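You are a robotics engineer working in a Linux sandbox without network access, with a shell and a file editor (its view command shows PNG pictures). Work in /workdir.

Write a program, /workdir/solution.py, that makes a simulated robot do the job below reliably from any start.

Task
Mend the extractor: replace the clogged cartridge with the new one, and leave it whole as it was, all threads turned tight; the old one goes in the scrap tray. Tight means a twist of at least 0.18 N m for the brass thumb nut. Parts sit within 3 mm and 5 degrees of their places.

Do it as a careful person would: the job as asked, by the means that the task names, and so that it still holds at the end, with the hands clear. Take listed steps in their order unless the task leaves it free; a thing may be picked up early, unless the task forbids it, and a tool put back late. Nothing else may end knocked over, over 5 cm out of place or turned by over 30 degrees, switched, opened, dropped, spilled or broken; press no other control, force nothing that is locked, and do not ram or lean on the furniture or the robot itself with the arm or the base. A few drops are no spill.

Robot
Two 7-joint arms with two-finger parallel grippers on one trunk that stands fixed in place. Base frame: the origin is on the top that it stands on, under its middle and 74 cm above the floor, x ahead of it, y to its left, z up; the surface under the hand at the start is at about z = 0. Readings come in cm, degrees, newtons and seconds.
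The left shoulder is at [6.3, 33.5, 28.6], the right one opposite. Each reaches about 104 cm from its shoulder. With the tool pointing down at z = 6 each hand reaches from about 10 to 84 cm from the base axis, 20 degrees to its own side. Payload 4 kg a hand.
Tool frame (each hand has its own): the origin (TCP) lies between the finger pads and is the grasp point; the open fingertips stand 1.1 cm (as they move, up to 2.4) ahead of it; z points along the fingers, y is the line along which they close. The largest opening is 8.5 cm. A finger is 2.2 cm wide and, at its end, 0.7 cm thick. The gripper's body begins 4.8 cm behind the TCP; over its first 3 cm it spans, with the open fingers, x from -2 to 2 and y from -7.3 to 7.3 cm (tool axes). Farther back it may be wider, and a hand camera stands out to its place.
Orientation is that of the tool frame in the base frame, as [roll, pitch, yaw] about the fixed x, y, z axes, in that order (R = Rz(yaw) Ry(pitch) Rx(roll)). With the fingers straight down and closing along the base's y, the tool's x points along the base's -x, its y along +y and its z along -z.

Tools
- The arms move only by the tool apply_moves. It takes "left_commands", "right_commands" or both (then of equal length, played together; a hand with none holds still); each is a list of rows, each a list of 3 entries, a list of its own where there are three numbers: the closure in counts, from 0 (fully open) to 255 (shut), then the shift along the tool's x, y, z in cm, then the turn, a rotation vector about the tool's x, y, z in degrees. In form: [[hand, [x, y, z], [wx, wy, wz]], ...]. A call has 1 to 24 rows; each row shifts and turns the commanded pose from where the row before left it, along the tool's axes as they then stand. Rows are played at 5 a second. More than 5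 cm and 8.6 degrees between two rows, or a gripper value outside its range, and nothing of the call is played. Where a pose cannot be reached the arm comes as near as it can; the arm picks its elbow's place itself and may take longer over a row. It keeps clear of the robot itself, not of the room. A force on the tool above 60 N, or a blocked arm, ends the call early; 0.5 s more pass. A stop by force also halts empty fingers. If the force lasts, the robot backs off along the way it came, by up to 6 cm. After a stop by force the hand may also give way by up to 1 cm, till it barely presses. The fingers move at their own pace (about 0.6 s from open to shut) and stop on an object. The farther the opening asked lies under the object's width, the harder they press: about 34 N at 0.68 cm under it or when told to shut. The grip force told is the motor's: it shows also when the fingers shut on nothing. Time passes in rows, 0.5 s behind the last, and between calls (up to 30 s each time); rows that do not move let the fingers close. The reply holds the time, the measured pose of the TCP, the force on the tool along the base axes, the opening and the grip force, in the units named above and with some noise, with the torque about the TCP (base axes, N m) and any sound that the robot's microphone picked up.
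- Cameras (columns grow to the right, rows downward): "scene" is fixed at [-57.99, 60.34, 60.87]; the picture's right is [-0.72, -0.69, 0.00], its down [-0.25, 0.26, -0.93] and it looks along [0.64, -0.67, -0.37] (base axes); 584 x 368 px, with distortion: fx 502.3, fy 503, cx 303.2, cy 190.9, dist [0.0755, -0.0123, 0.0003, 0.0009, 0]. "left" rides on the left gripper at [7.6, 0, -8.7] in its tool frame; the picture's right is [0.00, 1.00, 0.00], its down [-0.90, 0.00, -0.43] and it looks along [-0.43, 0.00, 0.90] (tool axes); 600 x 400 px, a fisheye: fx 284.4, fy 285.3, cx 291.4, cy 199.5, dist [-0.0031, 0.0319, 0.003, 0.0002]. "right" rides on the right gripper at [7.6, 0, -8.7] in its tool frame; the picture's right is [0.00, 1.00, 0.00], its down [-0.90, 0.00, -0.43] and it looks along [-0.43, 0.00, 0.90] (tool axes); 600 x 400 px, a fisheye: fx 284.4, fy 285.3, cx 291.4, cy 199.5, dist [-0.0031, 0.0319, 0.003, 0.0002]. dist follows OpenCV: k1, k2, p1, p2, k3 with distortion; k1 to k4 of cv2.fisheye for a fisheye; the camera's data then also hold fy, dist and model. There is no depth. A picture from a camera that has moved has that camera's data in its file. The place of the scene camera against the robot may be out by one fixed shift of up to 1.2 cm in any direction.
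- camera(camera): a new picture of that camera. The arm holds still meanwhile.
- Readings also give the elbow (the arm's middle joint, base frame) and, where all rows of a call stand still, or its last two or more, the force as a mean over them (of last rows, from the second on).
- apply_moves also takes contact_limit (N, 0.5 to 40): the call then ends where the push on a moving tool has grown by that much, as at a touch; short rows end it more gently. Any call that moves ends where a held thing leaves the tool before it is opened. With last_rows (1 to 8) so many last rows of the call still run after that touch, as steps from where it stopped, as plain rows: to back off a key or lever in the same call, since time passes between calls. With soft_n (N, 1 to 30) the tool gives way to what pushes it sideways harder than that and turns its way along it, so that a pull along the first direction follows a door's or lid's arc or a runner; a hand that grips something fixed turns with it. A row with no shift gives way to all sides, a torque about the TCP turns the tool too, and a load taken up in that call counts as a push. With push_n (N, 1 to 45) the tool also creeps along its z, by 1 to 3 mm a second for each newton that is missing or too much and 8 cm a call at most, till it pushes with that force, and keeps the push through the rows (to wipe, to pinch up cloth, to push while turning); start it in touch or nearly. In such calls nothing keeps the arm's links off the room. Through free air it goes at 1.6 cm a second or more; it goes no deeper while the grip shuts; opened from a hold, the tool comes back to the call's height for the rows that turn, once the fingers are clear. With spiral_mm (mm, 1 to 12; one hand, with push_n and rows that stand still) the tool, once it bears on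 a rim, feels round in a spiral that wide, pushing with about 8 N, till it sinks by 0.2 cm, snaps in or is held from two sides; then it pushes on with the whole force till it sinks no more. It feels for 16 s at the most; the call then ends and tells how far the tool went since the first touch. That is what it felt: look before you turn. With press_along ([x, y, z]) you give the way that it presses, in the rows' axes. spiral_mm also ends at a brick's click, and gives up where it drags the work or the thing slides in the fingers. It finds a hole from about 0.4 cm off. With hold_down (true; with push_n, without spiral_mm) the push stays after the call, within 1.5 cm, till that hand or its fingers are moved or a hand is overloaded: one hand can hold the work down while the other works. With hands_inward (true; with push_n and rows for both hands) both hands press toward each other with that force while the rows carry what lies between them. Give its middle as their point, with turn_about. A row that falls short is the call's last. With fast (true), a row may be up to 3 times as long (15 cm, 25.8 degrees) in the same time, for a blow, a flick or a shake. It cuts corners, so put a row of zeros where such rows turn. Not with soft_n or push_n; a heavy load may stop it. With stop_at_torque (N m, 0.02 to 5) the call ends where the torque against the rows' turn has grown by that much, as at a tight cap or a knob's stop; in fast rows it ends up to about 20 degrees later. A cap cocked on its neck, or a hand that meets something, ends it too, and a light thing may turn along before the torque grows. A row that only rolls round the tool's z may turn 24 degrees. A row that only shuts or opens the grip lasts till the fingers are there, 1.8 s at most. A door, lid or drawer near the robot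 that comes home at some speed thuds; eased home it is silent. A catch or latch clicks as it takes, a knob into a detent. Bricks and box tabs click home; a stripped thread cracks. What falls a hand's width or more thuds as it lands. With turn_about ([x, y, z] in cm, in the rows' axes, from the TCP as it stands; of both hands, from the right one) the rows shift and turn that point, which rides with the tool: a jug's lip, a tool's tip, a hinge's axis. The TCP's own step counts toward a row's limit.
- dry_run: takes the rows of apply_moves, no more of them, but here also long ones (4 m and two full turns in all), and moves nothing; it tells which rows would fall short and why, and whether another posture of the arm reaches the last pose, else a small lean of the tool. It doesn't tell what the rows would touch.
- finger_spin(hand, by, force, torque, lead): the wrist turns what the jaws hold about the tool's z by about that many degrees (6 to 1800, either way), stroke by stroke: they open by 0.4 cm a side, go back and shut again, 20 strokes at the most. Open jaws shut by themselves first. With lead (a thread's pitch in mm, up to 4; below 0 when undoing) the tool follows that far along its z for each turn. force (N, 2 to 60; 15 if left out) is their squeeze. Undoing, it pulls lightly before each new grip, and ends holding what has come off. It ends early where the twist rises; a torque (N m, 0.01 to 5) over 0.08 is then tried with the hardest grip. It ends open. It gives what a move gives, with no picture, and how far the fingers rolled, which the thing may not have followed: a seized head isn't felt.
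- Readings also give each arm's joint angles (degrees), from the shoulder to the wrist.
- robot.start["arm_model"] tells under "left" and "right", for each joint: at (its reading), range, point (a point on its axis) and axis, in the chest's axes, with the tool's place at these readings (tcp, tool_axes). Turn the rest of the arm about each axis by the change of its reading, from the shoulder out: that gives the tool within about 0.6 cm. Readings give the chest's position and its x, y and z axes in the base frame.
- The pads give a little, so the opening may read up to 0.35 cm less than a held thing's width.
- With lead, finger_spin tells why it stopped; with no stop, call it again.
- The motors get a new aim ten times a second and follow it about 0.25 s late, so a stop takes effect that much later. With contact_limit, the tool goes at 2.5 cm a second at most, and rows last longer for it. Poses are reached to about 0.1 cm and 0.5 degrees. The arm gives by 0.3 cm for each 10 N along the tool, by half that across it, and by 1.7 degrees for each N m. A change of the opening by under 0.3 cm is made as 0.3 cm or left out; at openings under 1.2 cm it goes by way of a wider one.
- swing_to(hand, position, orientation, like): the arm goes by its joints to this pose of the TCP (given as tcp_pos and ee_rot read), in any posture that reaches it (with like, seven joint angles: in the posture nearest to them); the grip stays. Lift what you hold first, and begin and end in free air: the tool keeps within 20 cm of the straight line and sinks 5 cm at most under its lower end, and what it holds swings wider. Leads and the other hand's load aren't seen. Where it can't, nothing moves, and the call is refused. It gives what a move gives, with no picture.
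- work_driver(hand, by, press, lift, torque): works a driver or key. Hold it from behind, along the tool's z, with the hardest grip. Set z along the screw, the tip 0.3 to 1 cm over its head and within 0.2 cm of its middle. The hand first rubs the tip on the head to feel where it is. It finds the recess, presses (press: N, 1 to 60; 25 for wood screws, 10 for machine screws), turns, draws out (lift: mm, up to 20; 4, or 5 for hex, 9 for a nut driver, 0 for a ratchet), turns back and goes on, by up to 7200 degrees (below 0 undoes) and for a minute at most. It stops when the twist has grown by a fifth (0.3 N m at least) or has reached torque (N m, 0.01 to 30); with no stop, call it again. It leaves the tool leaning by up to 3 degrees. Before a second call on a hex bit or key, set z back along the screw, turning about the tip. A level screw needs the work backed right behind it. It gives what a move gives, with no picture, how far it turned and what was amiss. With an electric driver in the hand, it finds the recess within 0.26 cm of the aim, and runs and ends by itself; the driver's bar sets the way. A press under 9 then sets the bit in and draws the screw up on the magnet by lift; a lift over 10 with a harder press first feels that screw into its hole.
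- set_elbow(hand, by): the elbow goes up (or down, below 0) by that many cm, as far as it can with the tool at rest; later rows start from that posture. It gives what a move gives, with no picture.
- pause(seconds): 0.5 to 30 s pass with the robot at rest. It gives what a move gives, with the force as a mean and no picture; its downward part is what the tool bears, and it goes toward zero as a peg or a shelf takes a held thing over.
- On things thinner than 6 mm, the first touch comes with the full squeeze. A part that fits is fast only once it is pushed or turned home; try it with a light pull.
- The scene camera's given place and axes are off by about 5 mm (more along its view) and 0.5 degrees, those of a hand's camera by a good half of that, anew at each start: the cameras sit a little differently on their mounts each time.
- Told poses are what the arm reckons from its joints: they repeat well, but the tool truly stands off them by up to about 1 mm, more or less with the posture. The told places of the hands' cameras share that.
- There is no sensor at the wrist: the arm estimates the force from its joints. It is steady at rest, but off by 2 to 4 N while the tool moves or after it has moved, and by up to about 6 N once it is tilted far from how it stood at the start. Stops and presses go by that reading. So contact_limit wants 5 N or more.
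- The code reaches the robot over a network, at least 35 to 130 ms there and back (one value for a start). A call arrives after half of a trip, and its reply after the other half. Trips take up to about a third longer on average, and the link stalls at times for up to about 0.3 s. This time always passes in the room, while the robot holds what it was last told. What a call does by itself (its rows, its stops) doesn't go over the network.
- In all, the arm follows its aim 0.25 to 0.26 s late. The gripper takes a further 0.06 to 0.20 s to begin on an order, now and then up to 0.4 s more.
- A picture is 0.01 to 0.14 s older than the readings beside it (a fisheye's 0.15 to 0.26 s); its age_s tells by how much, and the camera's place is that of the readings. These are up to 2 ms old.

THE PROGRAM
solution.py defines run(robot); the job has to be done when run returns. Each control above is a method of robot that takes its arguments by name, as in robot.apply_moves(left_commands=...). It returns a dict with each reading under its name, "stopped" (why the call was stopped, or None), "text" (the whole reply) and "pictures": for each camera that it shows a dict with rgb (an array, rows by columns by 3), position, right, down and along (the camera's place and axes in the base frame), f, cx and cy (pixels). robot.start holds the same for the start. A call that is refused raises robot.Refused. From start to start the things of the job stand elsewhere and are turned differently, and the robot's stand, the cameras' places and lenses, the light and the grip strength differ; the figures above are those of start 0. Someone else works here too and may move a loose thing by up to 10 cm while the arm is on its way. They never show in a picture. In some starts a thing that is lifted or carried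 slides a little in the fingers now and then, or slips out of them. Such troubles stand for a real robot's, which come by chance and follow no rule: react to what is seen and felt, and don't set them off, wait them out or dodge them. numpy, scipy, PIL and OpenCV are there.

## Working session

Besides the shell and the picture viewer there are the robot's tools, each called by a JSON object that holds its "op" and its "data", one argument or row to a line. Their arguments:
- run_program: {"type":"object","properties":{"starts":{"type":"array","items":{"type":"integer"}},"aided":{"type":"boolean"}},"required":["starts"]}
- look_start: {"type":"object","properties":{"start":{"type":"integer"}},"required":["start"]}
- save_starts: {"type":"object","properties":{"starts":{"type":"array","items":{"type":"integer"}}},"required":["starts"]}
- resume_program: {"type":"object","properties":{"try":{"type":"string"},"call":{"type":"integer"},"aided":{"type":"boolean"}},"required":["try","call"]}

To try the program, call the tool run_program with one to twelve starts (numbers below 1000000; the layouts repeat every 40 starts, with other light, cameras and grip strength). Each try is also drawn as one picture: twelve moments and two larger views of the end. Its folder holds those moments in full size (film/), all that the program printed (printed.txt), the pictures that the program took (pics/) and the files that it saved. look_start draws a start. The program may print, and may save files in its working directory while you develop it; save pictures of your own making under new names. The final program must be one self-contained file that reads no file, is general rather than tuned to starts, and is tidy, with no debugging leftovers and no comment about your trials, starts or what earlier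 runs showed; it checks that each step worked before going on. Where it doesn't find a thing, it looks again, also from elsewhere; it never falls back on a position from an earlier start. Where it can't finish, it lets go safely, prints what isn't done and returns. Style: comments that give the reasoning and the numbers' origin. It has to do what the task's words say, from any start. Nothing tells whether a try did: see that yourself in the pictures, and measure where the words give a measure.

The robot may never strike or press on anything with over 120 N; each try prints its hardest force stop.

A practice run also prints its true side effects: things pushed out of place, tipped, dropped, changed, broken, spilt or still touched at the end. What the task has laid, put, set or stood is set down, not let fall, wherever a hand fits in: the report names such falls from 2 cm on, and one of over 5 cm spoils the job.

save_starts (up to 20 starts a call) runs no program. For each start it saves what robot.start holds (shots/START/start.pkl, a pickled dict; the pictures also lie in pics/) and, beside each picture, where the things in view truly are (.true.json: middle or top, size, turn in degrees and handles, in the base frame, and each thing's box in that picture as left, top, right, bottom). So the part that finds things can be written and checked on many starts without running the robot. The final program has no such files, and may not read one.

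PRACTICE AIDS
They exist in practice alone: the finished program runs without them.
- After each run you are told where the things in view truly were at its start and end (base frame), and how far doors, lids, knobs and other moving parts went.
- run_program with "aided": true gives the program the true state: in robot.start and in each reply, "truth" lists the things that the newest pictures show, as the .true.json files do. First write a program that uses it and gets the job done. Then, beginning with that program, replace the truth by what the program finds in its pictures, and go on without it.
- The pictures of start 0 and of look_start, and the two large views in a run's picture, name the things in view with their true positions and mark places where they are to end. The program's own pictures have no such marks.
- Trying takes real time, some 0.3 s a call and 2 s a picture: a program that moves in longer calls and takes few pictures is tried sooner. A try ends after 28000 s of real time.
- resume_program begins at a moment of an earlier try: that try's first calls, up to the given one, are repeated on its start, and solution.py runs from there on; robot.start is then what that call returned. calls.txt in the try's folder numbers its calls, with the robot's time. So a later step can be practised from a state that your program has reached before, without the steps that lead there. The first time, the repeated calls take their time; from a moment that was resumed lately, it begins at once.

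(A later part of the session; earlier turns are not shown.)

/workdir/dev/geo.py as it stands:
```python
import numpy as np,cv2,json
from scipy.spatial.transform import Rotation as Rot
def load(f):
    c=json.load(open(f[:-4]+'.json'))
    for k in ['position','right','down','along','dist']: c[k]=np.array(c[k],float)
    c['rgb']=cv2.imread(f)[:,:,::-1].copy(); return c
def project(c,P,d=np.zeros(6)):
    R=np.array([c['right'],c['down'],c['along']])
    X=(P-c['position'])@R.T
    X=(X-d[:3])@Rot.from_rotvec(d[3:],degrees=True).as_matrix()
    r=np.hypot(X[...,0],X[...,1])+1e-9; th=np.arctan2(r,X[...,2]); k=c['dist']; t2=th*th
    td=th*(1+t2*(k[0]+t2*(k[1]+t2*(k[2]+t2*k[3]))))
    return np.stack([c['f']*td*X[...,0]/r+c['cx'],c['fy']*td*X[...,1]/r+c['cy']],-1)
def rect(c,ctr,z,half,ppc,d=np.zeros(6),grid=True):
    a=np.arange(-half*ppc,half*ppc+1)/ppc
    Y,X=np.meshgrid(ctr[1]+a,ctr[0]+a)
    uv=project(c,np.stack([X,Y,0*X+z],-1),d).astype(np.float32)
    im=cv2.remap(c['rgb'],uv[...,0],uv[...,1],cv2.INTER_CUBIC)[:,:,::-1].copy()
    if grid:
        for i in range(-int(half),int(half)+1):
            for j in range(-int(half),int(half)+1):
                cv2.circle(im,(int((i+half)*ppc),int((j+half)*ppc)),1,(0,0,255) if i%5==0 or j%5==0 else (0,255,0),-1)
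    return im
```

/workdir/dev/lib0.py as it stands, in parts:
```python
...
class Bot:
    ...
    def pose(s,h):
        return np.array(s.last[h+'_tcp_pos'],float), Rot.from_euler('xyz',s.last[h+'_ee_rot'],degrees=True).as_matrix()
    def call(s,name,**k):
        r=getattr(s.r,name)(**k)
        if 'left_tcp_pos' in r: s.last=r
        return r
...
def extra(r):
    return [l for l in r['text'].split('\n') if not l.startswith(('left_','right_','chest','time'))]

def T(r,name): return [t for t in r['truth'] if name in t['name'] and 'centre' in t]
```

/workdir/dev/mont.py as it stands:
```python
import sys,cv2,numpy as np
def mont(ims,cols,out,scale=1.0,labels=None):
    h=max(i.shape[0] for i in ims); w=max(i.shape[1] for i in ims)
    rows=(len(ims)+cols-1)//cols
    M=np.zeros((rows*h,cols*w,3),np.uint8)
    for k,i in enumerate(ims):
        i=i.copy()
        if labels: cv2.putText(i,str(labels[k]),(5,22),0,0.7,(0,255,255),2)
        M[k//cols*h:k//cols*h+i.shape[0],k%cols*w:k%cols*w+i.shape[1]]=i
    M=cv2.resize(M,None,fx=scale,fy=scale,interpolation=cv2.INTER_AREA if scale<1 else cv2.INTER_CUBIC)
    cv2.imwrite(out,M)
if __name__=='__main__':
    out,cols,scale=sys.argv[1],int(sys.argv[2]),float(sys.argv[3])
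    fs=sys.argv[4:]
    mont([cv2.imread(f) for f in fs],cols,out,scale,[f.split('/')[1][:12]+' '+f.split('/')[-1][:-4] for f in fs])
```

```bash
cd /workdir; d=$(ls -d runs/* | tail -1); cut -c1-112 $d/printed.txt | sed 's/stopped in row/sr/' | head -42
```

```text
grip 130 t 1.0 [44.64, -55.62, 32.73] [180.0, 0.0, -180.0] F [0.1, 0.4, -0.4] w 4.16 0.2 
off t 209.4 [29.95, -34.21, 9.81] [-179.4, -0.4, 129.9] F [-1.1, 3.0, 2.9] w 2.65 38.7 it has come off its threa
go t 220.5 [34.13, -36.03, 8.98] [-175.5, 0.5, 167.5] F [-0.9, 0.8, 2.2] w 2.65 38.8 
grip 130 t 221.4 [34.13, -36.03, 8.98] [-175.5, 0.5, 167.5] F [-0.9, 0.7, 2.7] w 4.21 0.1 
off t 455.6 [30.01, -15.82, 10.01] [-179.3, 0.3, -179.5] F [-1.3, 1.0, 2.8] w 2.65 38.6 it has come off its thre
go t 469.9 [40.57, -12.42, 11.28] [180.0, -0.1, -179.8] F [-0.2, 0.0, 2.0] w 2.65 38.8 
grip 130 t 471.0 [40.65, -12.36, 11.26] [180.0, -0.1, -179.8] F [0.2, -0.1, 1.5] w 4.23 0.0 
grip 255 t 476.3 [30.09, -25.02, 8.76] [-179.8, 0.3, -179.9] F [1.0, 0.1, 3.3] w 2.55 38.7 
 t 476.3 [30.09, -25.02, 8.76] [-179.8, 0.3, -179.9] F [1.0, 0.1, 3.3] w 2.55 38.7 
    T black gri [29.9, -25.0, 8.5] y-90.0 t0
>> (0, 0, 0) t 479.6 [29.97, -25.03, 10.64] [179.8, 0.3, 179.6] F [0.3, 1.3, 0.5] w 2.55 38.8 
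go t 481.3 [29.97, -25.02, 10.4] [-179.8, 0.1, 179.6] F [1.5, 0.6, 2.3] w 2.55 38.8 sr 6 (right hand
>> (0, 0.1, 0) t 483.7 [29.97, -24.9, 10.6] [179.8, -0.1, -179.8] F [-1.2, 2.5, 1.3] w 2.55 38.8 
go t 488.6 [30.09, -24.95, 8.76] [180.0, 0.0, -179.9] F [-1.9, 2.0, 0.9] w 2.55 39.1 sr 22 (right ha
>> (0, 0.2, 0) t 490.9 [30.01, -24.77, 10.54] [-180.0, 0.0, 179.6] F [-1.2, 2.0, 2.7] w 2.55 39.5 
go t 492.5 [30.04, -24.73, 10.43] [179.9, 0.0, 179.6] F [-2.0, 2.6, 0.9] w 2.55 38.5 sr 5 (right han
>> (0, 0.3, 0) t 494.8 [29.95, -24.68, 10.59] [180.0, 0.0, -179.9] F [-1.0, 2.4, 2.3] w 2.55 38.7 
go t 496.6 [29.96, -24.68, 10.43] [179.9, 0.0, -179.9] F [-0.1, 2.8, 1.1] w 2.55 38.9 sr 6 (right ha
>> (0, -0.1, 0) t 498.9 [30.02, -25.02, 10.62] [180.0, 0.0, -179.9] F [-1.5, -0.4, 2.5] w 2.55 38.8 
go t 503.9 [30.06, -24.98, 8.7] [-179.9, 0.2, -179.9] F [-0.6, 3.3, 1.2] w 2.55 38.2 sr 22 (right ha
>> (0, -0.2, 0) t 506.1 [30.11, -25.23, 10.59] [179.7, 0.0, -179.9] F [0.1, 2.3, 0.9] w 2.55 38.9 
go t 507.7 [30.09, -25.24, 10.42] [-179.9, 0.0, -180.0] F [0.0, 0.5, 0.4] w 2.55 39.0 sr 5 (right ha
>> (0, -0.3, 0) t 510.0 [29.85, -25.27, 10.62] [-179.9, 0.1, 180.0] F [0.4, 1.6, 1.9] w 2.55 38.7 
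go t 511.7 [30.0, -25.26, 10.4] [-179.9, 0.1, 180.0] F [0.2, 2.5, 0.8] w 2.55 38.9 sr 6 (right hand)
>> (0.1, 0, 0) t 514.0 [30.07, -24.99, 10.61] [-179.9, 0.1, 180.0] F [-1.9, 0.6, 0.8] w 2.55 39.1 
go t 519.0 [30.15, -24.95, 8.7] [-180.0, 0.1, 180.0] F [-0.5, 0.7, -0.9] w 2.55 38.9 sr 22 (right ha
>> (0.2, 0, 0) t 521.3 [30.2, -25.04, 10.64] [179.9, 0.2, 179.9] F [-0.2, 1.2, 1.4] w 2.55 39.0 
go t 526.2 [30.16, -25.02, 8.7] [179.9, -0.3, 179.9] F [-1.0, 0.8, 2.7] w 2.55 39.2 sr 22 (right han
>> (-0.1, 0, 0) t 528.5 [29.88, -24.93, 10.54] [-179.8, 0.0, -179.8] F [1.0, 1.4, 2.8] w 2.55 39.1 
go t 530.3 [29.88, -24.89, 10.39] [180.0, -0.1, -179.8] F [-0.5, 2.3, 3.6] w 2.55 39.1 sr 6 (right h
>> (-0.2, 0, 0) t 532.6 [29.79, -24.96, 10.5] [-179.8, -0.1, 179.7] F [-0.7, 1.3, 2.7] w 2.55 38.7 
go t 534.1 [29.77, -24.96, 10.37] [-179.9, 0.0, 179.7] F [-1.2, 0.7, 1.3] w 2.55 38.9 sr 5 (right ha
>> (0, 0, 1) t 536.6 [29.97, -24.96, 10.7] [180.0, -0.2, -179.0] F [-0.7, -0.9, 1.2] w 2.55 38.5 
go t 538.6 [29.92, -24.94, 10.26] [179.4, 0.1, -179.0] F [-0.8, 0.0, 2.5] w 2.55 39.2 sr 7 (right ha
>> (0, 0, -1) t 540.9 [29.97, -25.0, 10.6] [-179.9, -0.1, 178.7] F [-1.1, 0.6, 0.2] w 2.55 38.6 
go t 542.6 [30.01, -25.02, 10.32] [-179.6, 0.0, 178.8] F [-0.9, 2.2, 1.4] w 2.55 38.8 sr 6 (right ha
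>> (0, 0, 2) t 544.9 [29.95, -25.07, 10.61] [179.8, 0.2, -177.7] F [-2.6, 2.3, 3.8] w 2.55 38.3 
go t 546.8 [29.99, -24.98, 10.37] [179.7, 0.1, -177.7] F [-3.3, 2.3, 5.1] w 2.55 38.2 sr 7 (right ha
    T black gri [29.8, -25.0, 8.9] y-88.0 t0
go t 553.3 [30.01, -24.99, 8.73] [-179.8, 0.0, -179.9] F [1.8, 2.7, 2.1] w 2.55 38.8 sr 21 (right ha
grip 130 t 554.3 [29.93, -25.01, 8.71] [-179.8, 0.0, -179.9] F [0.1, 2.1, 4.6] w 4.16 0.1 
    T new cartr [18.0, 0.0, 1.5] y26.0 t0 | blue pref [30.0, -25.0, 4.5] y-90.0 t0 | black gri [29.9, -25.0, 6.9
```

```bash
cd /workdir; ls runs/011_start17/film; python3 dev/mont.py dev/m1.png 3 0.9 $(ls runs/011_start17/film/*.png | head -6)
```

```text
00_0s.png
01_7s.png
02_71s.png
03_209s.png
04_220s.png
05_295s.png
06_367s.png
07_436s.png
08_465s.png
09_519s.png
10_547s.png
11_570s.png
```

View /workdir/dev/m1.png

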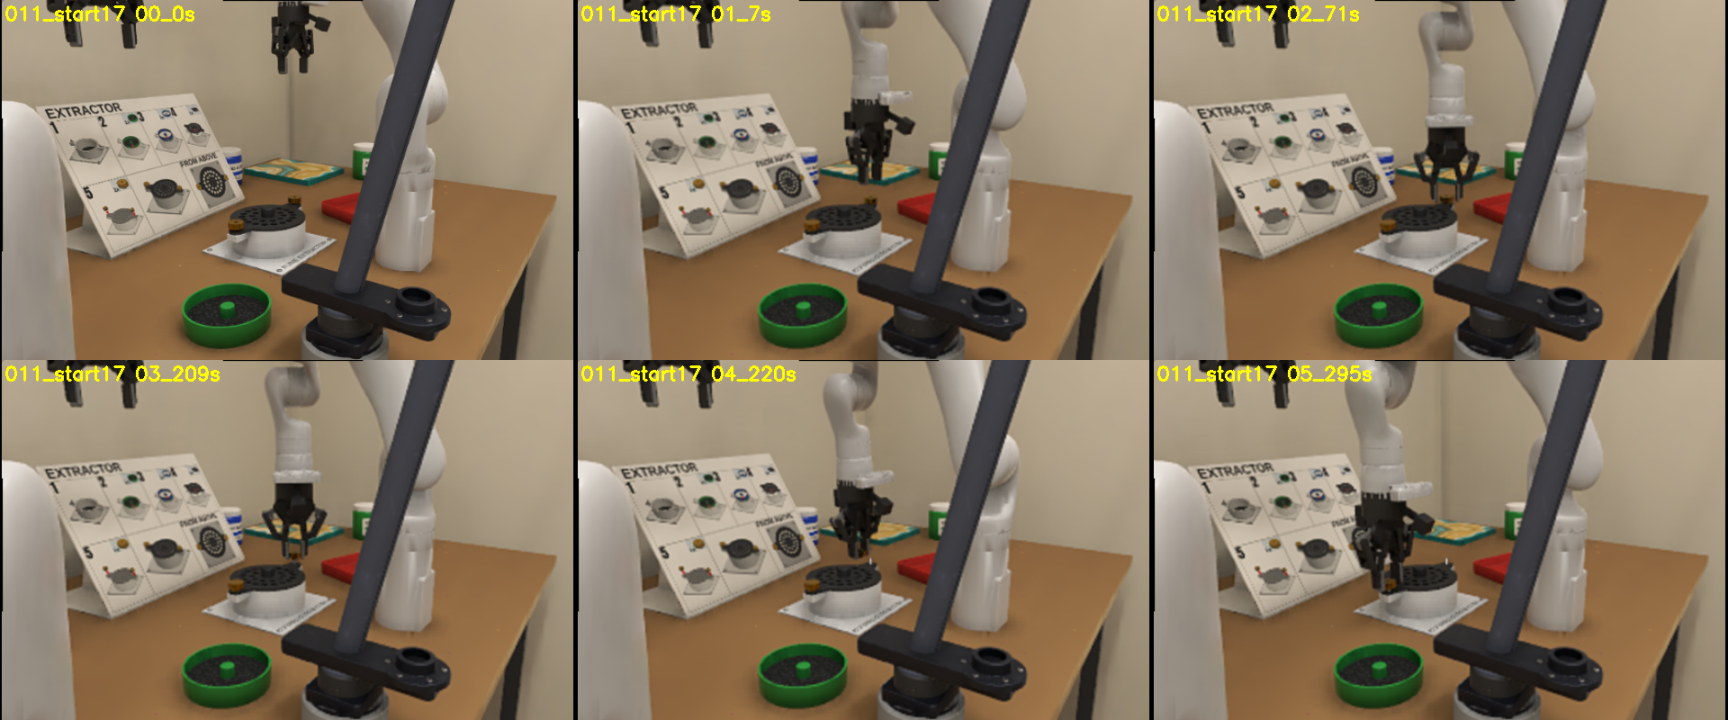

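```bash
cd /workdir; python3 - <<'E'
import pickle,numpy as np
from scipy.spatial.transform import Rotation as Rot
np.set_printoptions(precision=2,suppress=True,linewidth=200)
for s in list(range(0,40,4)):
    st=pickle.load(open(f'shots/{s}/start.pkl','rb'))
    for h in ['left','right']:
        c=st['pictures'][h]; R=Rot.from_euler('xyz',st[h+'_ee_rot'],degrees=True).as_matrix()
        print(s,h,R.T@(c['position']-st[h+'_tcp_pos']),R.T@c['along'],R.T@c['right'],c['f'],c['cx'],c['cy'],c['rgb'].shape,c['model'],st[h+'_joint angles'][6])
E
cat > dev/e8.py <<'E'
SH={'left':np.array([6,33.]),'right':np.array([6,-33.])}
def wrap(a): return (a+180)%360-180
def az(h,p): d=np.array(p[:2])-SH[h]; return np.degrees(np.arctan2(d[1],d[0]))
def RR(yaw,lean=0): return Rot.from_euler('xyz',[180,lean,yaw],degrees=True).as_matrix()
def mv(b,h,p,yaw,lean=0):
    p0,R0=b.pose(h); p=np.array(p,float)
    y0=np.degrees(np.arctan2(R0[0,1],-R0[1,1])); l0=np.degrees(np.arcsin(-R0[2,0]))
    q7=b.last[h+'_joint angles'][6]
    rel0=-q7+wrap(y0-az(h,p0)+q7); y0=az(h,p0)+rel0
    y1=az(h,p)+wrap(yaw-az(h,p))
    n=int(max(1,np.ceil(np.linalg.norm(p-p0)/4),np.ceil((abs(y1-y0)+abs(lean-l0))/8)))
    rows=[];pp,Rp=p0,R0
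    for t in np.arange(1,n+1)/n:
        pn=p0+(p-p0)*t; Rn=RR(y0+(y1-y0)*t,l0+(lean-l0)*t)
        rows.append([b.grip[h],(Rp.T@(pn-pp)).tolist(),Rot.from_matrix(Rp.T@Rn).as_rotvec(degrees=True).tolist()]); pp,Rp=pn,Rn
    rows+=[[b.grip[h],[0,0,0],[0,0,0]]]*2
    while rows:
        r=b.call('apply_moves',**{h+'_commands':rows[:24]}); rows=rows[24:]
    e=b.pose(h)[0]-p
    print(h,p.round(1),round(yaw),lean,'err',e.round(2),r[h+'_joint angles'],extra(r) if np.linalg.norm(e)>.3 else '')
def run(robot):
    b=Bot(robot); np.set_printoptions(suppress=True)
    for h,s in [('left',1),('right',-1)]:
        p,_=b.pose(h)
        mv(b,h,[p[0]-3,p[1],36],180)
        mv(b,h,[34,s*54,36],0); r=b.call('camera',camera=h)
    TT=[]
    for h,s in [('left',1),('right',-1)]:
        mv(b,h,[34,s*16,36],0); r=b.call('camera',camera=h); TT+=r['truth']
        mv(b,h,[22,s*60,38],s*40)
    TT={'truth':TT+robot.start['truth']}
    E=np.array(T(TT,'grille')[0]['centre']); C=np.array(T(TT,'new')[0]['centre'])
    def best(p): return min(SH,key=lambda h:abs(np.linalg.norm(p[:2]-SH[h])-46))
    h=best(E); s=1 if h=='left' else -1
    mv(b,h,[E[0],E[1],32],az(h,E))
    r=b.call('dry_run',**{h+'_commands':[[0,[0,0,20],[0,0,0]],[0,[0,0,0],[0,0,100]],[0,[0,0,0],[0,0,100]],[0,[60,0,0],[0,0,0]]]}); print(r['text'],[k for k in r])
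    r=b.call('dry_run',**{h+'_commands':[[0,[0,0,10],[0,0,0]]]}); print(r['text'])
    for d,z in [(0,22),(-110,17),(0,14),(110,17)]:
        mv(b,h,[E[0],E[1],z],az(h,E)+d); b.call('camera',camera=h)
    mv(b,h,[E[0],E[1],32],az(h,E)); mv(b,h,[22,s*60,38],s*40)
    h=best(C)
    mv(b,h,[C[0],C[1],32],az(h,C)); mv(b,h,[C[0],C[1],18],az(h,C)); b.call('camera',camera=h)
E
cat dev/lib0.py dev/e8.py > solution.py
```

```text
0 left [ 7.65 -0.03 -8.69] [-0.43  0.    0.9 ] [ 0.  1. -0.] 284.4 291.4 199.5 (400, 600, 3) fisheye 141.9
0 right [ 7.72 -0.07 -8.53] [-0.43  0.    0.9 ] [-0.  1. -0.] 284.4 291.4 199.5 (400, 600, 3) fisheye -148.3
4 left [ 7.62 -0.03 -8.69] [-0.43 -0.    0.9 ] [-0.  1.  0.] 284.4 291.4 199.5 (400, 600, 3) fisheye -143.6
4 right [ 7.73 -0.06 -8.55] [-0.43 -0.    0.9 ] [-0.  1.  0.] 284.4 291.4 199.5 (400, 600, 3) fisheye 134.1
8 left [ 7.59 -0.04 -8.69] [-0.43 -0.    0.9 ] [-0.  1. -0.] 284.4 291.4 199.5 (400, 600, 3) fisheye 135.2
8 right [ 7.57 -0.07 -8.54] [-0.43 -0.    0.9 ] [-0.  1. -0.] 284.4 291.4 199.5 (400, 600, 3) fisheye -148.2
12 left [ 7.59 -0.01 -8.67] [-0.43 -0.    0.9 ] [0. 1. 0.] 284.4 291.4 199.5 (400, 600, 3) fisheye -144.5
12 right [ 7.6  -0.08 -8.53] [-0.43 -0.    0.9 ] [-0.  1.  0.] 284.4 291.4 199.5 (400, 600, 3) fisheye 133.2
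16 left [ 7.61  0.01 -8.69] [-0.43  0.    0.9 ] [-0.  1. -0.] 284.4 291.4 199.5 (400, 600, 3) fisheye 120.3
16 right [ 7.54  0.05 -8.55] [-0.43 -0.    0.9 ] [-0.  1.  0.] 284.4 291.4 199.5 (400, 600, 3) fisheye -145.7
20 left [ 7.66  0.04 -8.7 ] [-0.43  0.    0.9 ] [ 0.  1. -0.] 284.4 291.4 199.5 (400, 600, 3) fisheye -139.9
20 right [ 7.59  0.11 -8.53] [-0.43  0.    0.9 ] [ 0.  1. -0.] 284.4 291.4 199.5 (400, 600, 3) fisheye 133.3
24 left [ 7.67 -0.   -8.69] [-0.43 -0.    0.9 ] [0. 1. 0.] 284.4 291.4 199.5 (400, 600, 3) fisheye 143.1
24 right [ 7.73  0.   -8.55] [-0.43 -0.    0.9 ] [0. 1. 0.] 284.4 291.4 199.5 (400, 600, 3) fisheye -146.3
28 left [ 7.64 -0.03 -8.71] [-0.43  0.    0.9 ] [0. 1. 0.] 284.4 291.4 199.5 (400, 600, 3) fisheye -145.3
28 right [ 7.71 -0.1  -8.5 ] [-0.43  0.    0.9 ] [ 0.  1. -0.] 284.4 291.4 199.5 (400, 600, 3) fisheye 131.2
32 left [ 7.66  0.03 -8.69] [-0.43 -0.    0.9 ] [0. 1. 0.] 284.4 291.4 199.5 (400, 600, 3) fisheye 138.0
32 right [ 7.66  0.09 -8.6 ] [-0.43 -0.    0.9 ] [0. 1. 0.] 284.4 291.4 199.5 (400, 600, 3) fisheye -135.5
36 left [ 7.61 -0.   -8.7 ] [-0.43  0.    0.9 ] [ 0.  1. -0.] 284.4 291.4 199.5 (400, 600, 3) fisheye 135.9
36 right [ 7.57 -0.07 -8.57] [-0.43  0.    0.9 ] [ 0.  1. -0.] 284.4 291.4 199.5 (400, 600, 3) fisheye -136.5
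```

{"op": "run_program", "data": {
  "starts": [7,25,3,12],
  "aided": true
}}

```text
start 7: the program ran to its end; ended at 36 s after 31 calls; force stops 0; side effects: none; picture: runs/012_start7/film.png
truly, at the start (base frame, cm): new cartridge middle [33.8, -6.8, 1.5], turned -3.0 degrees; blue prefilter middle [10.0, 15.0, 4.5], turned 90.0 degrees; black grille middle [10.0, 15.0, 6.9], turned 90.0 degrees; brass thumb nut middle [10.0, 5.8, 7.0], turned 90.0 degrees; brass thumb nut middle [10.0, 24.2, 7.0], turned 90.0 degrees; scrap tray top [16.5, 56.4, 0.4], turned 99.0 degrees; yellow paint jar middle [17.0, 77.0, 5.1], turned 95.0 degrees; scrap tray middle [16.5, 56.4, 1.5], turned 99.0 degrees
truly, at the end (base frame, cm): new cartridge middle [33.8, -6.8, 1.5], turned -3.0 degrees; blue prefilter middle [10.0, 15.0, 4.5], turned 90.0 degrees; black grille middle [10.0, 15.0, 6.9], turned 90.0 degrees; brass thumb nut middle [10.0, 5.8, 7.0], turned 90.0 degrees; blue paint jar middle [16.0, -47.0, 5.1], turned 78.0 degrees; purple paint jar middle [0.0, -46.0, 5.1], turned 80.0 degrees; red paint jar middle [-10.0, -21.0, 5.1], turned 106.0 degrees
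end (1 is at the shoulder); short by 1.2 cm and 7.0 degrees)', "right joints allow a turn about the tool's z of: [360.0, 0.0]"]
right hand would fall short: row 4 (row 4: joint 4 at its end (1 is at the shoulder); short by 22.2 cm and 0.0 degrees; no clear posture reaches the last pose from here) ['stopped', 'text', 'right hand would fall short', 'truth', 'pictures']
every row is in reach
right [10. 15. 22.] 85 0 err [ 23.65 -20.42  10.21] [4.4, 62.9, -121.1, 90.0, 59.6, 116.9, 175.8] ['right hand out of reach, approached as far as the arm can: row 1 (row 1: joint 6, 7 at its end (1 is at the shoulder); short by 1.3 cm and 7.0 degrees)', "right joints allow a turn about the tool's z of: [360.0, 0.0]"]
right [10. 15. 17.] -25 0 err [ 9.54 -8.55  6.32] [33.9, 76.2, -120.7, 96.7, 70.8, 117.4, 175.2] ['right hand out of reach, approached as far as the arm can: row 6 (row 6: joint 6, 7 at its end (1 is at the shoulder); short by 2.7 cm and 4.0 degrees)', "right joints allow a turn about the tool's z of: [360.0, 0.0]"]
right [10. 15. 14.] 85 0 err [ 9.45 -8.5   9.22] [34.0, 76.3, -120.6, 96.8, 70.8, 117.3, 175.5] ['right hand out of reach, approached as far as the arm can: row 1 (row 1: joint 6, 7 at its end (1 is at the shoulder); short by 0.8 cm and 7.0 degrees)', "right joints allow a turn about the tool's z of: [360.0, 0.0]"]
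right [10. 15. 17.] 195 0 err [ 9.27 -8.6   6.22] [34.1, 76.3, -120.7, 97.1, 70.6, 117.2, 175.6] ['right hand out of reach, approached as far as the arm can: row 1 (row 1: joint 6, 7 at its end (1 is at the shoulder); short by 0.4 cm and 7.0 degrees)', "right joints allow a turn about the tool's z of: [360.0, 0.0]"]
right [10. 15. 32.] 85 0 err [ 9.16 -8.64 -8.79] [34.1, 76.2, -120.7, 97.2, 70.5, 117.2, 175.4] ['right hand out of reach, approached as far as the arm can: row 1 (row 1: joint 6, 7 at its end (1 is at the shoulder); short by 0.9 cm and 7.0 degrees)', "right joints allow a turn about the tool's z of: [360.0, 0.0]"]
right [ 22. -60.  38.] -40 0 err [-1.41 33.83 -7.86] [-12.3, 65.6, -153.7, 122.7, 27.9, 117.3, 175.1] ['right hand out of reach, approached as far as the arm can: row 9 (row 9: joint 6, 7 at its end (1 is at the shoulder); short by 0.8 cm and 0.0 degrees)', "right joints allow a turn about the tool's z of: [360.0, 0.0]"]
left [33.8 -6.8 32. ] -55 0 err [ 0.    0.01 -0.25] [28.8, 31.6, -47.5, 71.8, 23.0, 86.3, -18.3] 
left [33.8 -6.8 18. ] -55 0 err [-0.04 -0.05  0.02] [28.5, 38.1, -44.3, 88.6, 28.2, 64.9, -23.7]

start 25: the program ran to its end; ended at 44 s after 31 calls; force stops 0; side effects: none; picture: runs/012_start25/film.png
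truly, at the start (base frame, cm): new cartridge middle [17.9, -11.7, 1.5], turned -20.0 degrees; blue prefilter middle [25.0, -30.0, 4.5], turned -90.0 degrees; black grille middle [25.0, -30.0, 6.9], turned -90.0 degrees; brass thumb nut middle [25.0, -20.8, 7.0], turned -90.0 degrees; brass thumb nut middle [25.0, -39.2, 7.0], turned -90.0 degrees; scrap tray top [21.8, -58.4, 0.4], turned -103.0 degrees; blue paint jar middle [63.0, -61.0, 5.1], turned -106.0 degrees; red paint jar middle [45.0, 6.0, 5.1], turned -74.0 degrees; scrap tray middle [21.8, -58.4, 1.5], turned -103.0 degrees; orange paint jar middle [63.0, 3.0, 5.1], turned -110.0 degrees; leaflet middle [52.0, -29.6, 13.3], turned -70.0 degrees; dried pour middle [54.0, -82.0, 0.9], turned -93.0 degrees; green paint jar middle [33.0, -90.0, 5.1], turned -79.0 degrees
truly, at the end (base frame, cm): new cartridge middle [17.9, -11.7, 1.5], turned -20.0 degrees; blue prefilter middle [25.0, -30.0, 4.5], turned -90.0 degrees; black grille middle [25.0, -30.0, 6.9], turned -90.0 degrees; brass thumb nut middle [25.0, -20.8, 7.0], turned -90.0 degrees; brass thumb nut middle [25.0, -39.2, 7.0], turned -90.0 degrees; scrap tray top [21.8, -58.4, 0.4], turned -103.0 degrees; red paint jar middle [45.0, 6.0, 5.1], turned -74.0 degrees; blue paint jar middle [63.0, -61.0, 5.1], turned -106.0 degrees; scrap tray middle [21.8, -58.4, 1.5], turned -103.0 degrees; leaflet middle [52.0, -29.6, 13.3], turned -70.0 degrees; dried pour middle [54.0, -82.0, 0.9], turned -93.0 degrees; green paint jar middle [33.0, -90.0, 5.1], turned -79.0 degrees
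 is at the shoulder); short by 1.1 cm and 8.0 degrees)', "right joints allow a turn about the tool's z of: [0.0, -360.0]"]
left [ 25. -30.  32.] -73 0 err [-0.56 13.56  0.66] [61.4, 31.7, -15.8, 61.1, 8.2, 88.4, -18.8] ["left joints allow a turn about the tool's z of: [0.0, -170.0]"]
left hand would fall short: row 4 (row 4: joint 4 at its end (1 is at the shoulder); short by 24.1 cm and 0.0 degrees; no clear posture reaches the last pose from here; it does with the tool turned by [-7.0, 29.0, 0.0] degrees about the base axes) ['stopped', 'text', 'left hand would fall short', 'truth', 'pictures']
every row is in reach
left [ 25. -30.  22.] -73 0 err [-0.56 13.4  10.54] [61.5, 31.9, -15.7, 60.9, 8.3, 88.4, -18.8] ['left hand out of reach, approached as far as the arm can: row 1 (row 1: the arm would meet the other arm; short by 3.3 cm and 3.0 degrees)', "left joints allow a turn about the tool's z of: [0.0, -170.0]"]
left [ 25. -30.  17.] -183 0 err [-0.55 13.41 15.57] [61.4, 31.9, -15.7, 60.9, 8.3, 88.4, -18.8] ['left hand out of reach, approached as far as the arm can: row 1 (row 1: the arm would meet the other arm; short by 1.3 cm and 8.0 degrees)', "left joints allow a turn about the tool's z of: [0.0, -170.0]"]
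left [ 25. -30.  14.] -73 0 err [-0.55 13.41 18.56] [61.4, 31.9, -15.7, 60.9, 8.3, 88.4, -18.8] ['left hand out of reach, approached as far as the arm can: row 1 (row 1: the arm would meet the other arm; short by 3.8 cm and 3.0 degrees)', "left joints allow a turn about the tool's z of: [0.0, -170.0]"]
left [ 25. -30.  17.] 37 0 err [-0.55 13.41 15.56] [61.5, 31.9, -15.7, 60.9, 8.3, 88.4, -18.8] ['left hand out of reach, approached as far as the arm can: row 1 (row 1: the arm would meet the other arm; short by 1.7 cm and 8.0 degrees)', "left joints allow a turn about the tool's z of: [0.0, -170.0]"]
left [ 25. -30.  32.] -73 0 err [-0.55 13.41  0.56] [61.5, 31.9, -15.7, 60.9, 8.3, 88.4, -18.8] ['left hand out of reach, approached as far as the arm can: row 1 (row 1: the arm would meet the other arm; short by 3.4 cm and 4.0 degrees)', "left joints allow a turn about the tool's z of: [0.0, -170.0]"]
left [22. 60. 38.] 40 0 err [ 0.01 -0.02 -0.09] [25.8, -7.9, 77.2, 94.6, 7.7, 87.5, 10.7] 
left [ 17.9 -11.7  32. ] -75 0 err [-0.15  0.07 -0.32] [60.5, 22.8, -22.5, 77.8, 8.7, 81.0, -7.5] ["left joints allow a turn about the tool's z of: [220.0, -180.0]"]
left [ 17.9 -11.7  18. ] -75 0 err [0.01 0.04 0.03] [62.2, 29.5, -19.2, 93.9, 11.0, 58.5, -9.6]

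start 3: the program ran to its end; ended at 31 s after 31 calls; force stops 0; side effects: none; picture: runs/012_start3/film.png
truly, at the start (base frame, cm): new cartridge middle [19.5, 29.6, 1.5], turned 173.0 degrees; blue prefilter middle [25.0, 10.0, 4.5], turned -90.0 degrees; black grille middle [25.0, 10.0, 6.9], turned -90.0 degrees; brass thumb nut middle [25.0, 19.2, 7.0], turned -90.0 degrees; brass thumb nut middle [25.0, 0.8, 7.0], turned -90.0 degrees; scrap tray top [25.6, -28.8, 0.4], turned -90.0 degrees; red paint jar middle [45.0, 46.0, 5.1], turned -74.0 degrees; leaflet middle [51.9, 8.9, 13.3], turned -80.0 degrees; orange paint jar middle [63.0, 43.0, 5.1], turned -110.0 degrees; dried pour middle [58.0, 65.0, 0.9], turned -95.0 degrees; purple paint jar middle [35.0, 71.0, 5.1], turned -100.0 degrees; blue paint jar middle [63.0, -21.0, 5.1], turned -106.0 degrees; scrap tray middle [25.6, -28.8, 1.5], turned -90.0 degrees
truly, at the end (base frame, cm): new cartridge middle [19.5, 29.6, 1.5], turned 173.0 degrees; blue prefilter middle [25.0, 10.0, 4.5], turned -90.0 degrees; black grille middle [25.0, 10.0, 6.9], turned -90.0 degrees; brass thumb nut middle [25.0, 19.2, 7.0], turned -90.0 degrees; brass thumb nut middle [25.0, 0.8, 7.0], turned -90.0 degrees; scrap tray top [25.6, -28.8, 0.4], turned -90.0 degrees; scrap tray middle [25.6, -28.8, 1.5], turned -90.0 degrees; blue paint jar middle [19.0, 72.0, 5.1], turned -102.0 degrees; leaflet middle [51.9, 8.9, 13.3], turned -80.0 degrees; purple paint jar middle [35.0, 71.0, 5.1], turned -100.0 degrees; red paint jar middle [45.0, 46.0, 5.1], turned -74.0 degrees; blue paint jar middle [63.0, -21.0, 5.1], turned -106.0 degrees
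 62.4, -120.7, 88.0, 60.1, 117.5, 175.3] ['right hand out of reach, approached as far as the arm can: row 1 (row 1: joint 6, 7 at its end (1 is at the shoulder); short by 1.0 cm and 7.0 degrees)', "right joints allow a turn about the tool's z of: [360.0, 0.0]"]
right [25. 10. 17.] -44 0 err [ 6.06 -9.82  9.72] [15.2, 71.6, -120.9, 93.1, 67.5, 117.5, 175.3] ['right hand out of reach, approached as far as the arm can: row 3 (row 3: joint 6, 7 at its end (1 is at the shoulder); short by 1.1 cm and 2.0 degrees)', "right joints allow a turn about the tool's z of: [360.0, 0.0]"]
right [25. 10. 14.] 66 0 err [ 5.93 -9.84 12.62] [15.3, 71.6, -120.8, 93.3, 67.5, 117.4, 175.5] ['right hand out of reach, approached as far as the arm can: row 1 (row 1: joint 6, 7 at its end (1 is at the shoulder); short by 0.9 cm and 7.0 degrees)', "right joints allow a turn about the tool's z of: [360.0, 0.0]"]
right [25. 10. 17.] 176 0 err [ 5.74 -9.92  9.54] [15.3, 71.7, -120.9, 93.8, 67.3, 117.2, 175.5] ['right hand out of reach, approached as far as the arm can: row 1 (row 1: joint 6, 7 at its end (1 is at the shoulder); short by 0.5 cm and 7.0 degrees)', "right joints allow a turn about the tool's z of: [360.0, 0.0]"]
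right [25. 10. 32.] 66 0 err [ 5.63 -9.88 -5.48] [15.2, 71.7, -121.1, 94.3, 67.4, 117.0, 175.7] ['right hand out of reach, approached as far as the arm can: row 1 (row 1: joint 6, 7 at its end (1 is at the shoulder); short by 0.7 cm and 7.0 degrees)', "right joints allow a turn about the tool's z of: [360.0, 0.0]"]
right [ 22. -60.  38.] -40 0 err [ 6.69 47.89 -9.13] [-0.2, 68.3, -131.0, 107.5, 53.0, 117.5, 175.5] ['right hand out of reach, approached as far as the arm can: row 4 (row 4: joint 6, 7 at its end (1 is at the shoulder); short by 2.9 cm and 1.0 degrees)', "right joints allow a turn about the tool's z of: [360.0, 0.0]"]
right [19.5 29.6 32. ] 78 0 err [  9.1  -41.49  -3.2 ] [0.2, 68.3, -130.7, 107.3, 53.0, 117.4, 175.3] ['right hand out of reach, approached as far as the arm can: row 1 (row 1: joint 6, 7 at its end (1 is at the shoulder); short by 2.2 cm and 7.0 degrees)', "right joints allow a turn about the tool's z of: [360.0, 0.0]"]
right [19.5 29.6 18. ] 78 0 err [  8.88 -41.25  10.66] [0.8, 68.4, -130.5, 107.5, 53.1, 117.2, 175.7] ['right hand out of reach, approached as far as the arm can: row 1 (row 1: joint 6, 7 at its end (1 is at the shoulder); short by 2.1 cm and 7.0 degrees)', "right joints allow a turn about the tool's z of: [360.0, 0.0]"]

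start 12: the program ran to its end; ended at 34 s after 31 calls; force stops 0; side effects: none; picture: runs/012_start12/film.png
truly, at the start (base frame, cm): new cartridge middle [23.8, 50.5, 1.5], turned 63.0 degrees; blue prefilter middle [30.0, 25.0, 4.5], turned -90.0 degrees; black grille middle [30.0, 25.0, 6.9], turned -90.0 degrees; brass thumb nut middle [30.0, 34.2, 7.0], turned -90.0 degrees; brass thumb nut middle [30.0, 15.8, 7.0], turned -90.0 degrees; scrap tray top [33.1, -7.9, 0.4], turned -103.0 degrees; red paint jar middle [50.0, 61.0, 5.1], turned -74.0 degrees; scrap tray middle [33.1, -7.9, 1.5], turned -103.0 degrees; orange paint jar middle [68.0, 58.0, 5.1], turned -110.0 degrees; blue paint jar middle [68.0, -6.0, 5.1], turned -106.0 degrees; leaflet middle [64.6, 22.4, 13.3], turned -86.0 degrees; purple paint jar middle [40.0, 86.0, 5.1], turned -100.0 degrees
truly, at the end (base frame, cm): new cartridge middle [23.8, 50.5, 1.5], turned 63.0 degrees; blue prefilter middle [30.0, 25.0, 4.5], turned -90.0 degrees; black grille middle [30.0, 25.0, 6.9], turned -90.0 degrees; brass thumb nut middle [30.0, 34.2, 7.0], turned -90.0 degrees; brass thumb nut middle [30.0, 15.8, 7.0], turned -90.0 degrees; scrap tray top [33.1, -7.9, 0.4], turned -103.0 degrees; red paint jar middle [50.0, 61.0, 5.1], turned -74.0 degrees; scrap tray middle [33.1, -7.9, 1.5], turned -103.0 degrees; blue paint jar middle [24.0, 87.0, 5.1], turned -102.0 degrees; green paint jar middle [38.0, -35.0, 5.1], turned -79.0 degrees; purple paint jar middle [40.0, 86.0, 5.1], turned -100.0 degrees; yellow paint jar middle [23.0, -37.0, 5.1], turned -85.0 degrees; blue paint jar middle [68.0, -6.0, 5.1], turned -106.0 degrees
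ts end (1 is at the shoulder); short by 1.5 cm and 7.0 degrees)', "right joints allow a turn about the tool's z of: [360.0, 0.0]"]
right hand would fall short: row 4 (row 4: joint 4 at its end (1 is at the shoulder); short by 23.5 cm and 0.0 degrees; no clear posture reaches the last pose from here) ['stopped', 'text', 'right hand would fall short', 'truth', 'pictures']
every row is in reach
right [30. 25. 22.] 68 0 err [  4.48 -30.65  11.51] [3.4, 61.3, -120.5, 87.3, 59.1, 117.2, 175.5] ['right hand out of reach, approached as far as the arm can: row 1 (row 1: joint 6, 7 at its end (1 is at the shoulder); short by 1.6 cm and 7.0 degrees)', "right joints allow a turn about the tool's z of: [360.0, 0.0]"]
right [30. 25. 17.] -42 0 err [  3.94 -28.09  14.93] [8.0, 64.0, -120.1, 87.1, 62.1, 117.5, 175.3] ['right hand out of reach, approached as far as the arm can: row 1 (row 1: joint 6, 7 at its end (1 is at the shoulder); short by 0.9 cm and 1.0 degrees)', "right joints allow a turn about the tool's z of: [360.0, 0.0]"]
right [30. 25. 14.] 68 0 err [  3.93 -27.97  17.86] [8.1, 64.1, -120.1, 87.2, 62.2, 117.3, 175.6] ['right hand out of reach, approached as far as the arm can: row 1 (row 1: joint 6, 7 at its end (1 is at the shoulder); short by 1.7 cm and 8.0 degrees)', "right joints allow a turn about the tool's z of: [360.0, 0.0]"]
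right [30. 25. 17.] 178 0 err [  3.69 -28.    14.73] [8.0, 64.0, -120.3, 88.2, 62.3, 117.0, 175.5] ['right hand out of reach, approached as far as the arm can: row 1 (row 1: joint 6, 7 at its end (1 is at the shoulder); short by 0.9 cm and 8.0 degrees)', "right joints allow a turn about the tool's z of: [360.0, 0.0]"]
right [30. 25. 32.] 68 0 err [  3.57 -27.92  -0.27] [8.2, 64.0, -120.3, 88.2, 62.3, 117.0, 175.7] ['right hand out of reach, approached as far as the arm can: row 1 (row 1: joint 6, 7 at its end (1 is at the shoulder); short by 1.5 cm and 8.0 degrees)', "right joints allow a turn about the tool's z of: [360.0, 0.0]"]
right [ 22. -60.  38.] -40 0 err [10.66 53.22 -6.03] [3.1, 64.0, -123.8, 93.1, 58.3, 117.3, 175.7] ['right hand out of reach, approached as far as the arm can: row 2 (row 2: joint 6, 7 at its end (1 is at the shoulder); short by 3.9 cm and 3.0 degrees)', "right joints allow a turn about the tool's z of: [360.0, 0.0]"]
left [23.8 50.5 32. ] 45 0 err [0.02 0.03 0.08] [-19.2, -9.2, 21.7, 111.7, 3.3, 76.5, -4.8] 
left [23.8 50.5 18. ] 45 0 err [-0.04 -0.06 -0.05] [-21.0, 2.6, 24.9, 131.3, -1.5, 46.6, 2.3]
```

```bash
cd /workdir; ls -d runs/* | tail -4
```

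```text
runs/012_start12
runs/012_start25
runs/012_start3
runs/012_start7
```

```bash
cd /workdir; cat >> dev/geo.py <<'E'
def ray(c,u,v):
    K=np.array([[c['f'],0,c['cx']],[0,c['fy'],c['cy']],[0,0,1]]); p=np.array([[[u,v]]],float)
    if c['model']=='fisheye':
        x,y=(u-c['cx'])/c['f'],(v-c['cy'])/c['fy']; td=np.hypot(x,y); th=td;k=c['dist']
        for i in range(9): t2=th*th; th=td/(1+t2*(k[0]+t2*(k[1]+t2*(k[2]+t2*k[3]))))
        d=np.array([x/td*np.sin(th),y/td*np.sin(th),np.cos(th)])
    else: d=np.r_[cv2.undistortPoints(p,K,c['dist'])[0,0],1]
    return d@np.array([c['right'],c['down'],c['along']])
def hit(c,u,v,z):
    d=ray(c,u,v); return c['position']+d*(z-c['position'][2])/d[2]
E
python3 - <<'E'
import sys; sys.path.insert(0,'dev')
from geo import *
c=load('shots/7/pics/000_left.png')
print('skirting',hit(c,362,185,-74),hit(c,335,370,-74),'table corner',hit(c,428,182,0))
c=load('shots/7/pics/000_right.png')
print('skirting',hit(c,465,220,-74),'table corner',hit(c,25,213,0))
E
ls runs/012_start25/pics/; python3 dev/mont.py dev/m1.png 3 1 $(ls runs/012_start{25,7,3}/pics/*left.png | grep -v 000_ | awk '{n[substr($0,1,16)]++; if(n[substr($0,1,16)]<=2) print}')
```

```text
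skirting [ 83.25744977  93.81583864 -74.        ] [233.94275596  95.61052577 -74.        ] table corner [51.81887062 85.15381057  0.        ]
skirting [ 95.34290799  94.78091919 -74.        ] table corner [ 51.45982001 -53.87782432   0.        ]
000_left.json
000_left.png
000_right.json
000_right.png
000_scene.json
000_scene.png
005_left.json
005_left.png
010_right.json
010_right.png
012_left.json
012_left.png
016_right.json
016_right.png
024_left.json
024_left.png
026_left.json
026_left.png
028_left.json
028_left.png
030_left.json
030_left.png
038_left.json
038_left.png
```

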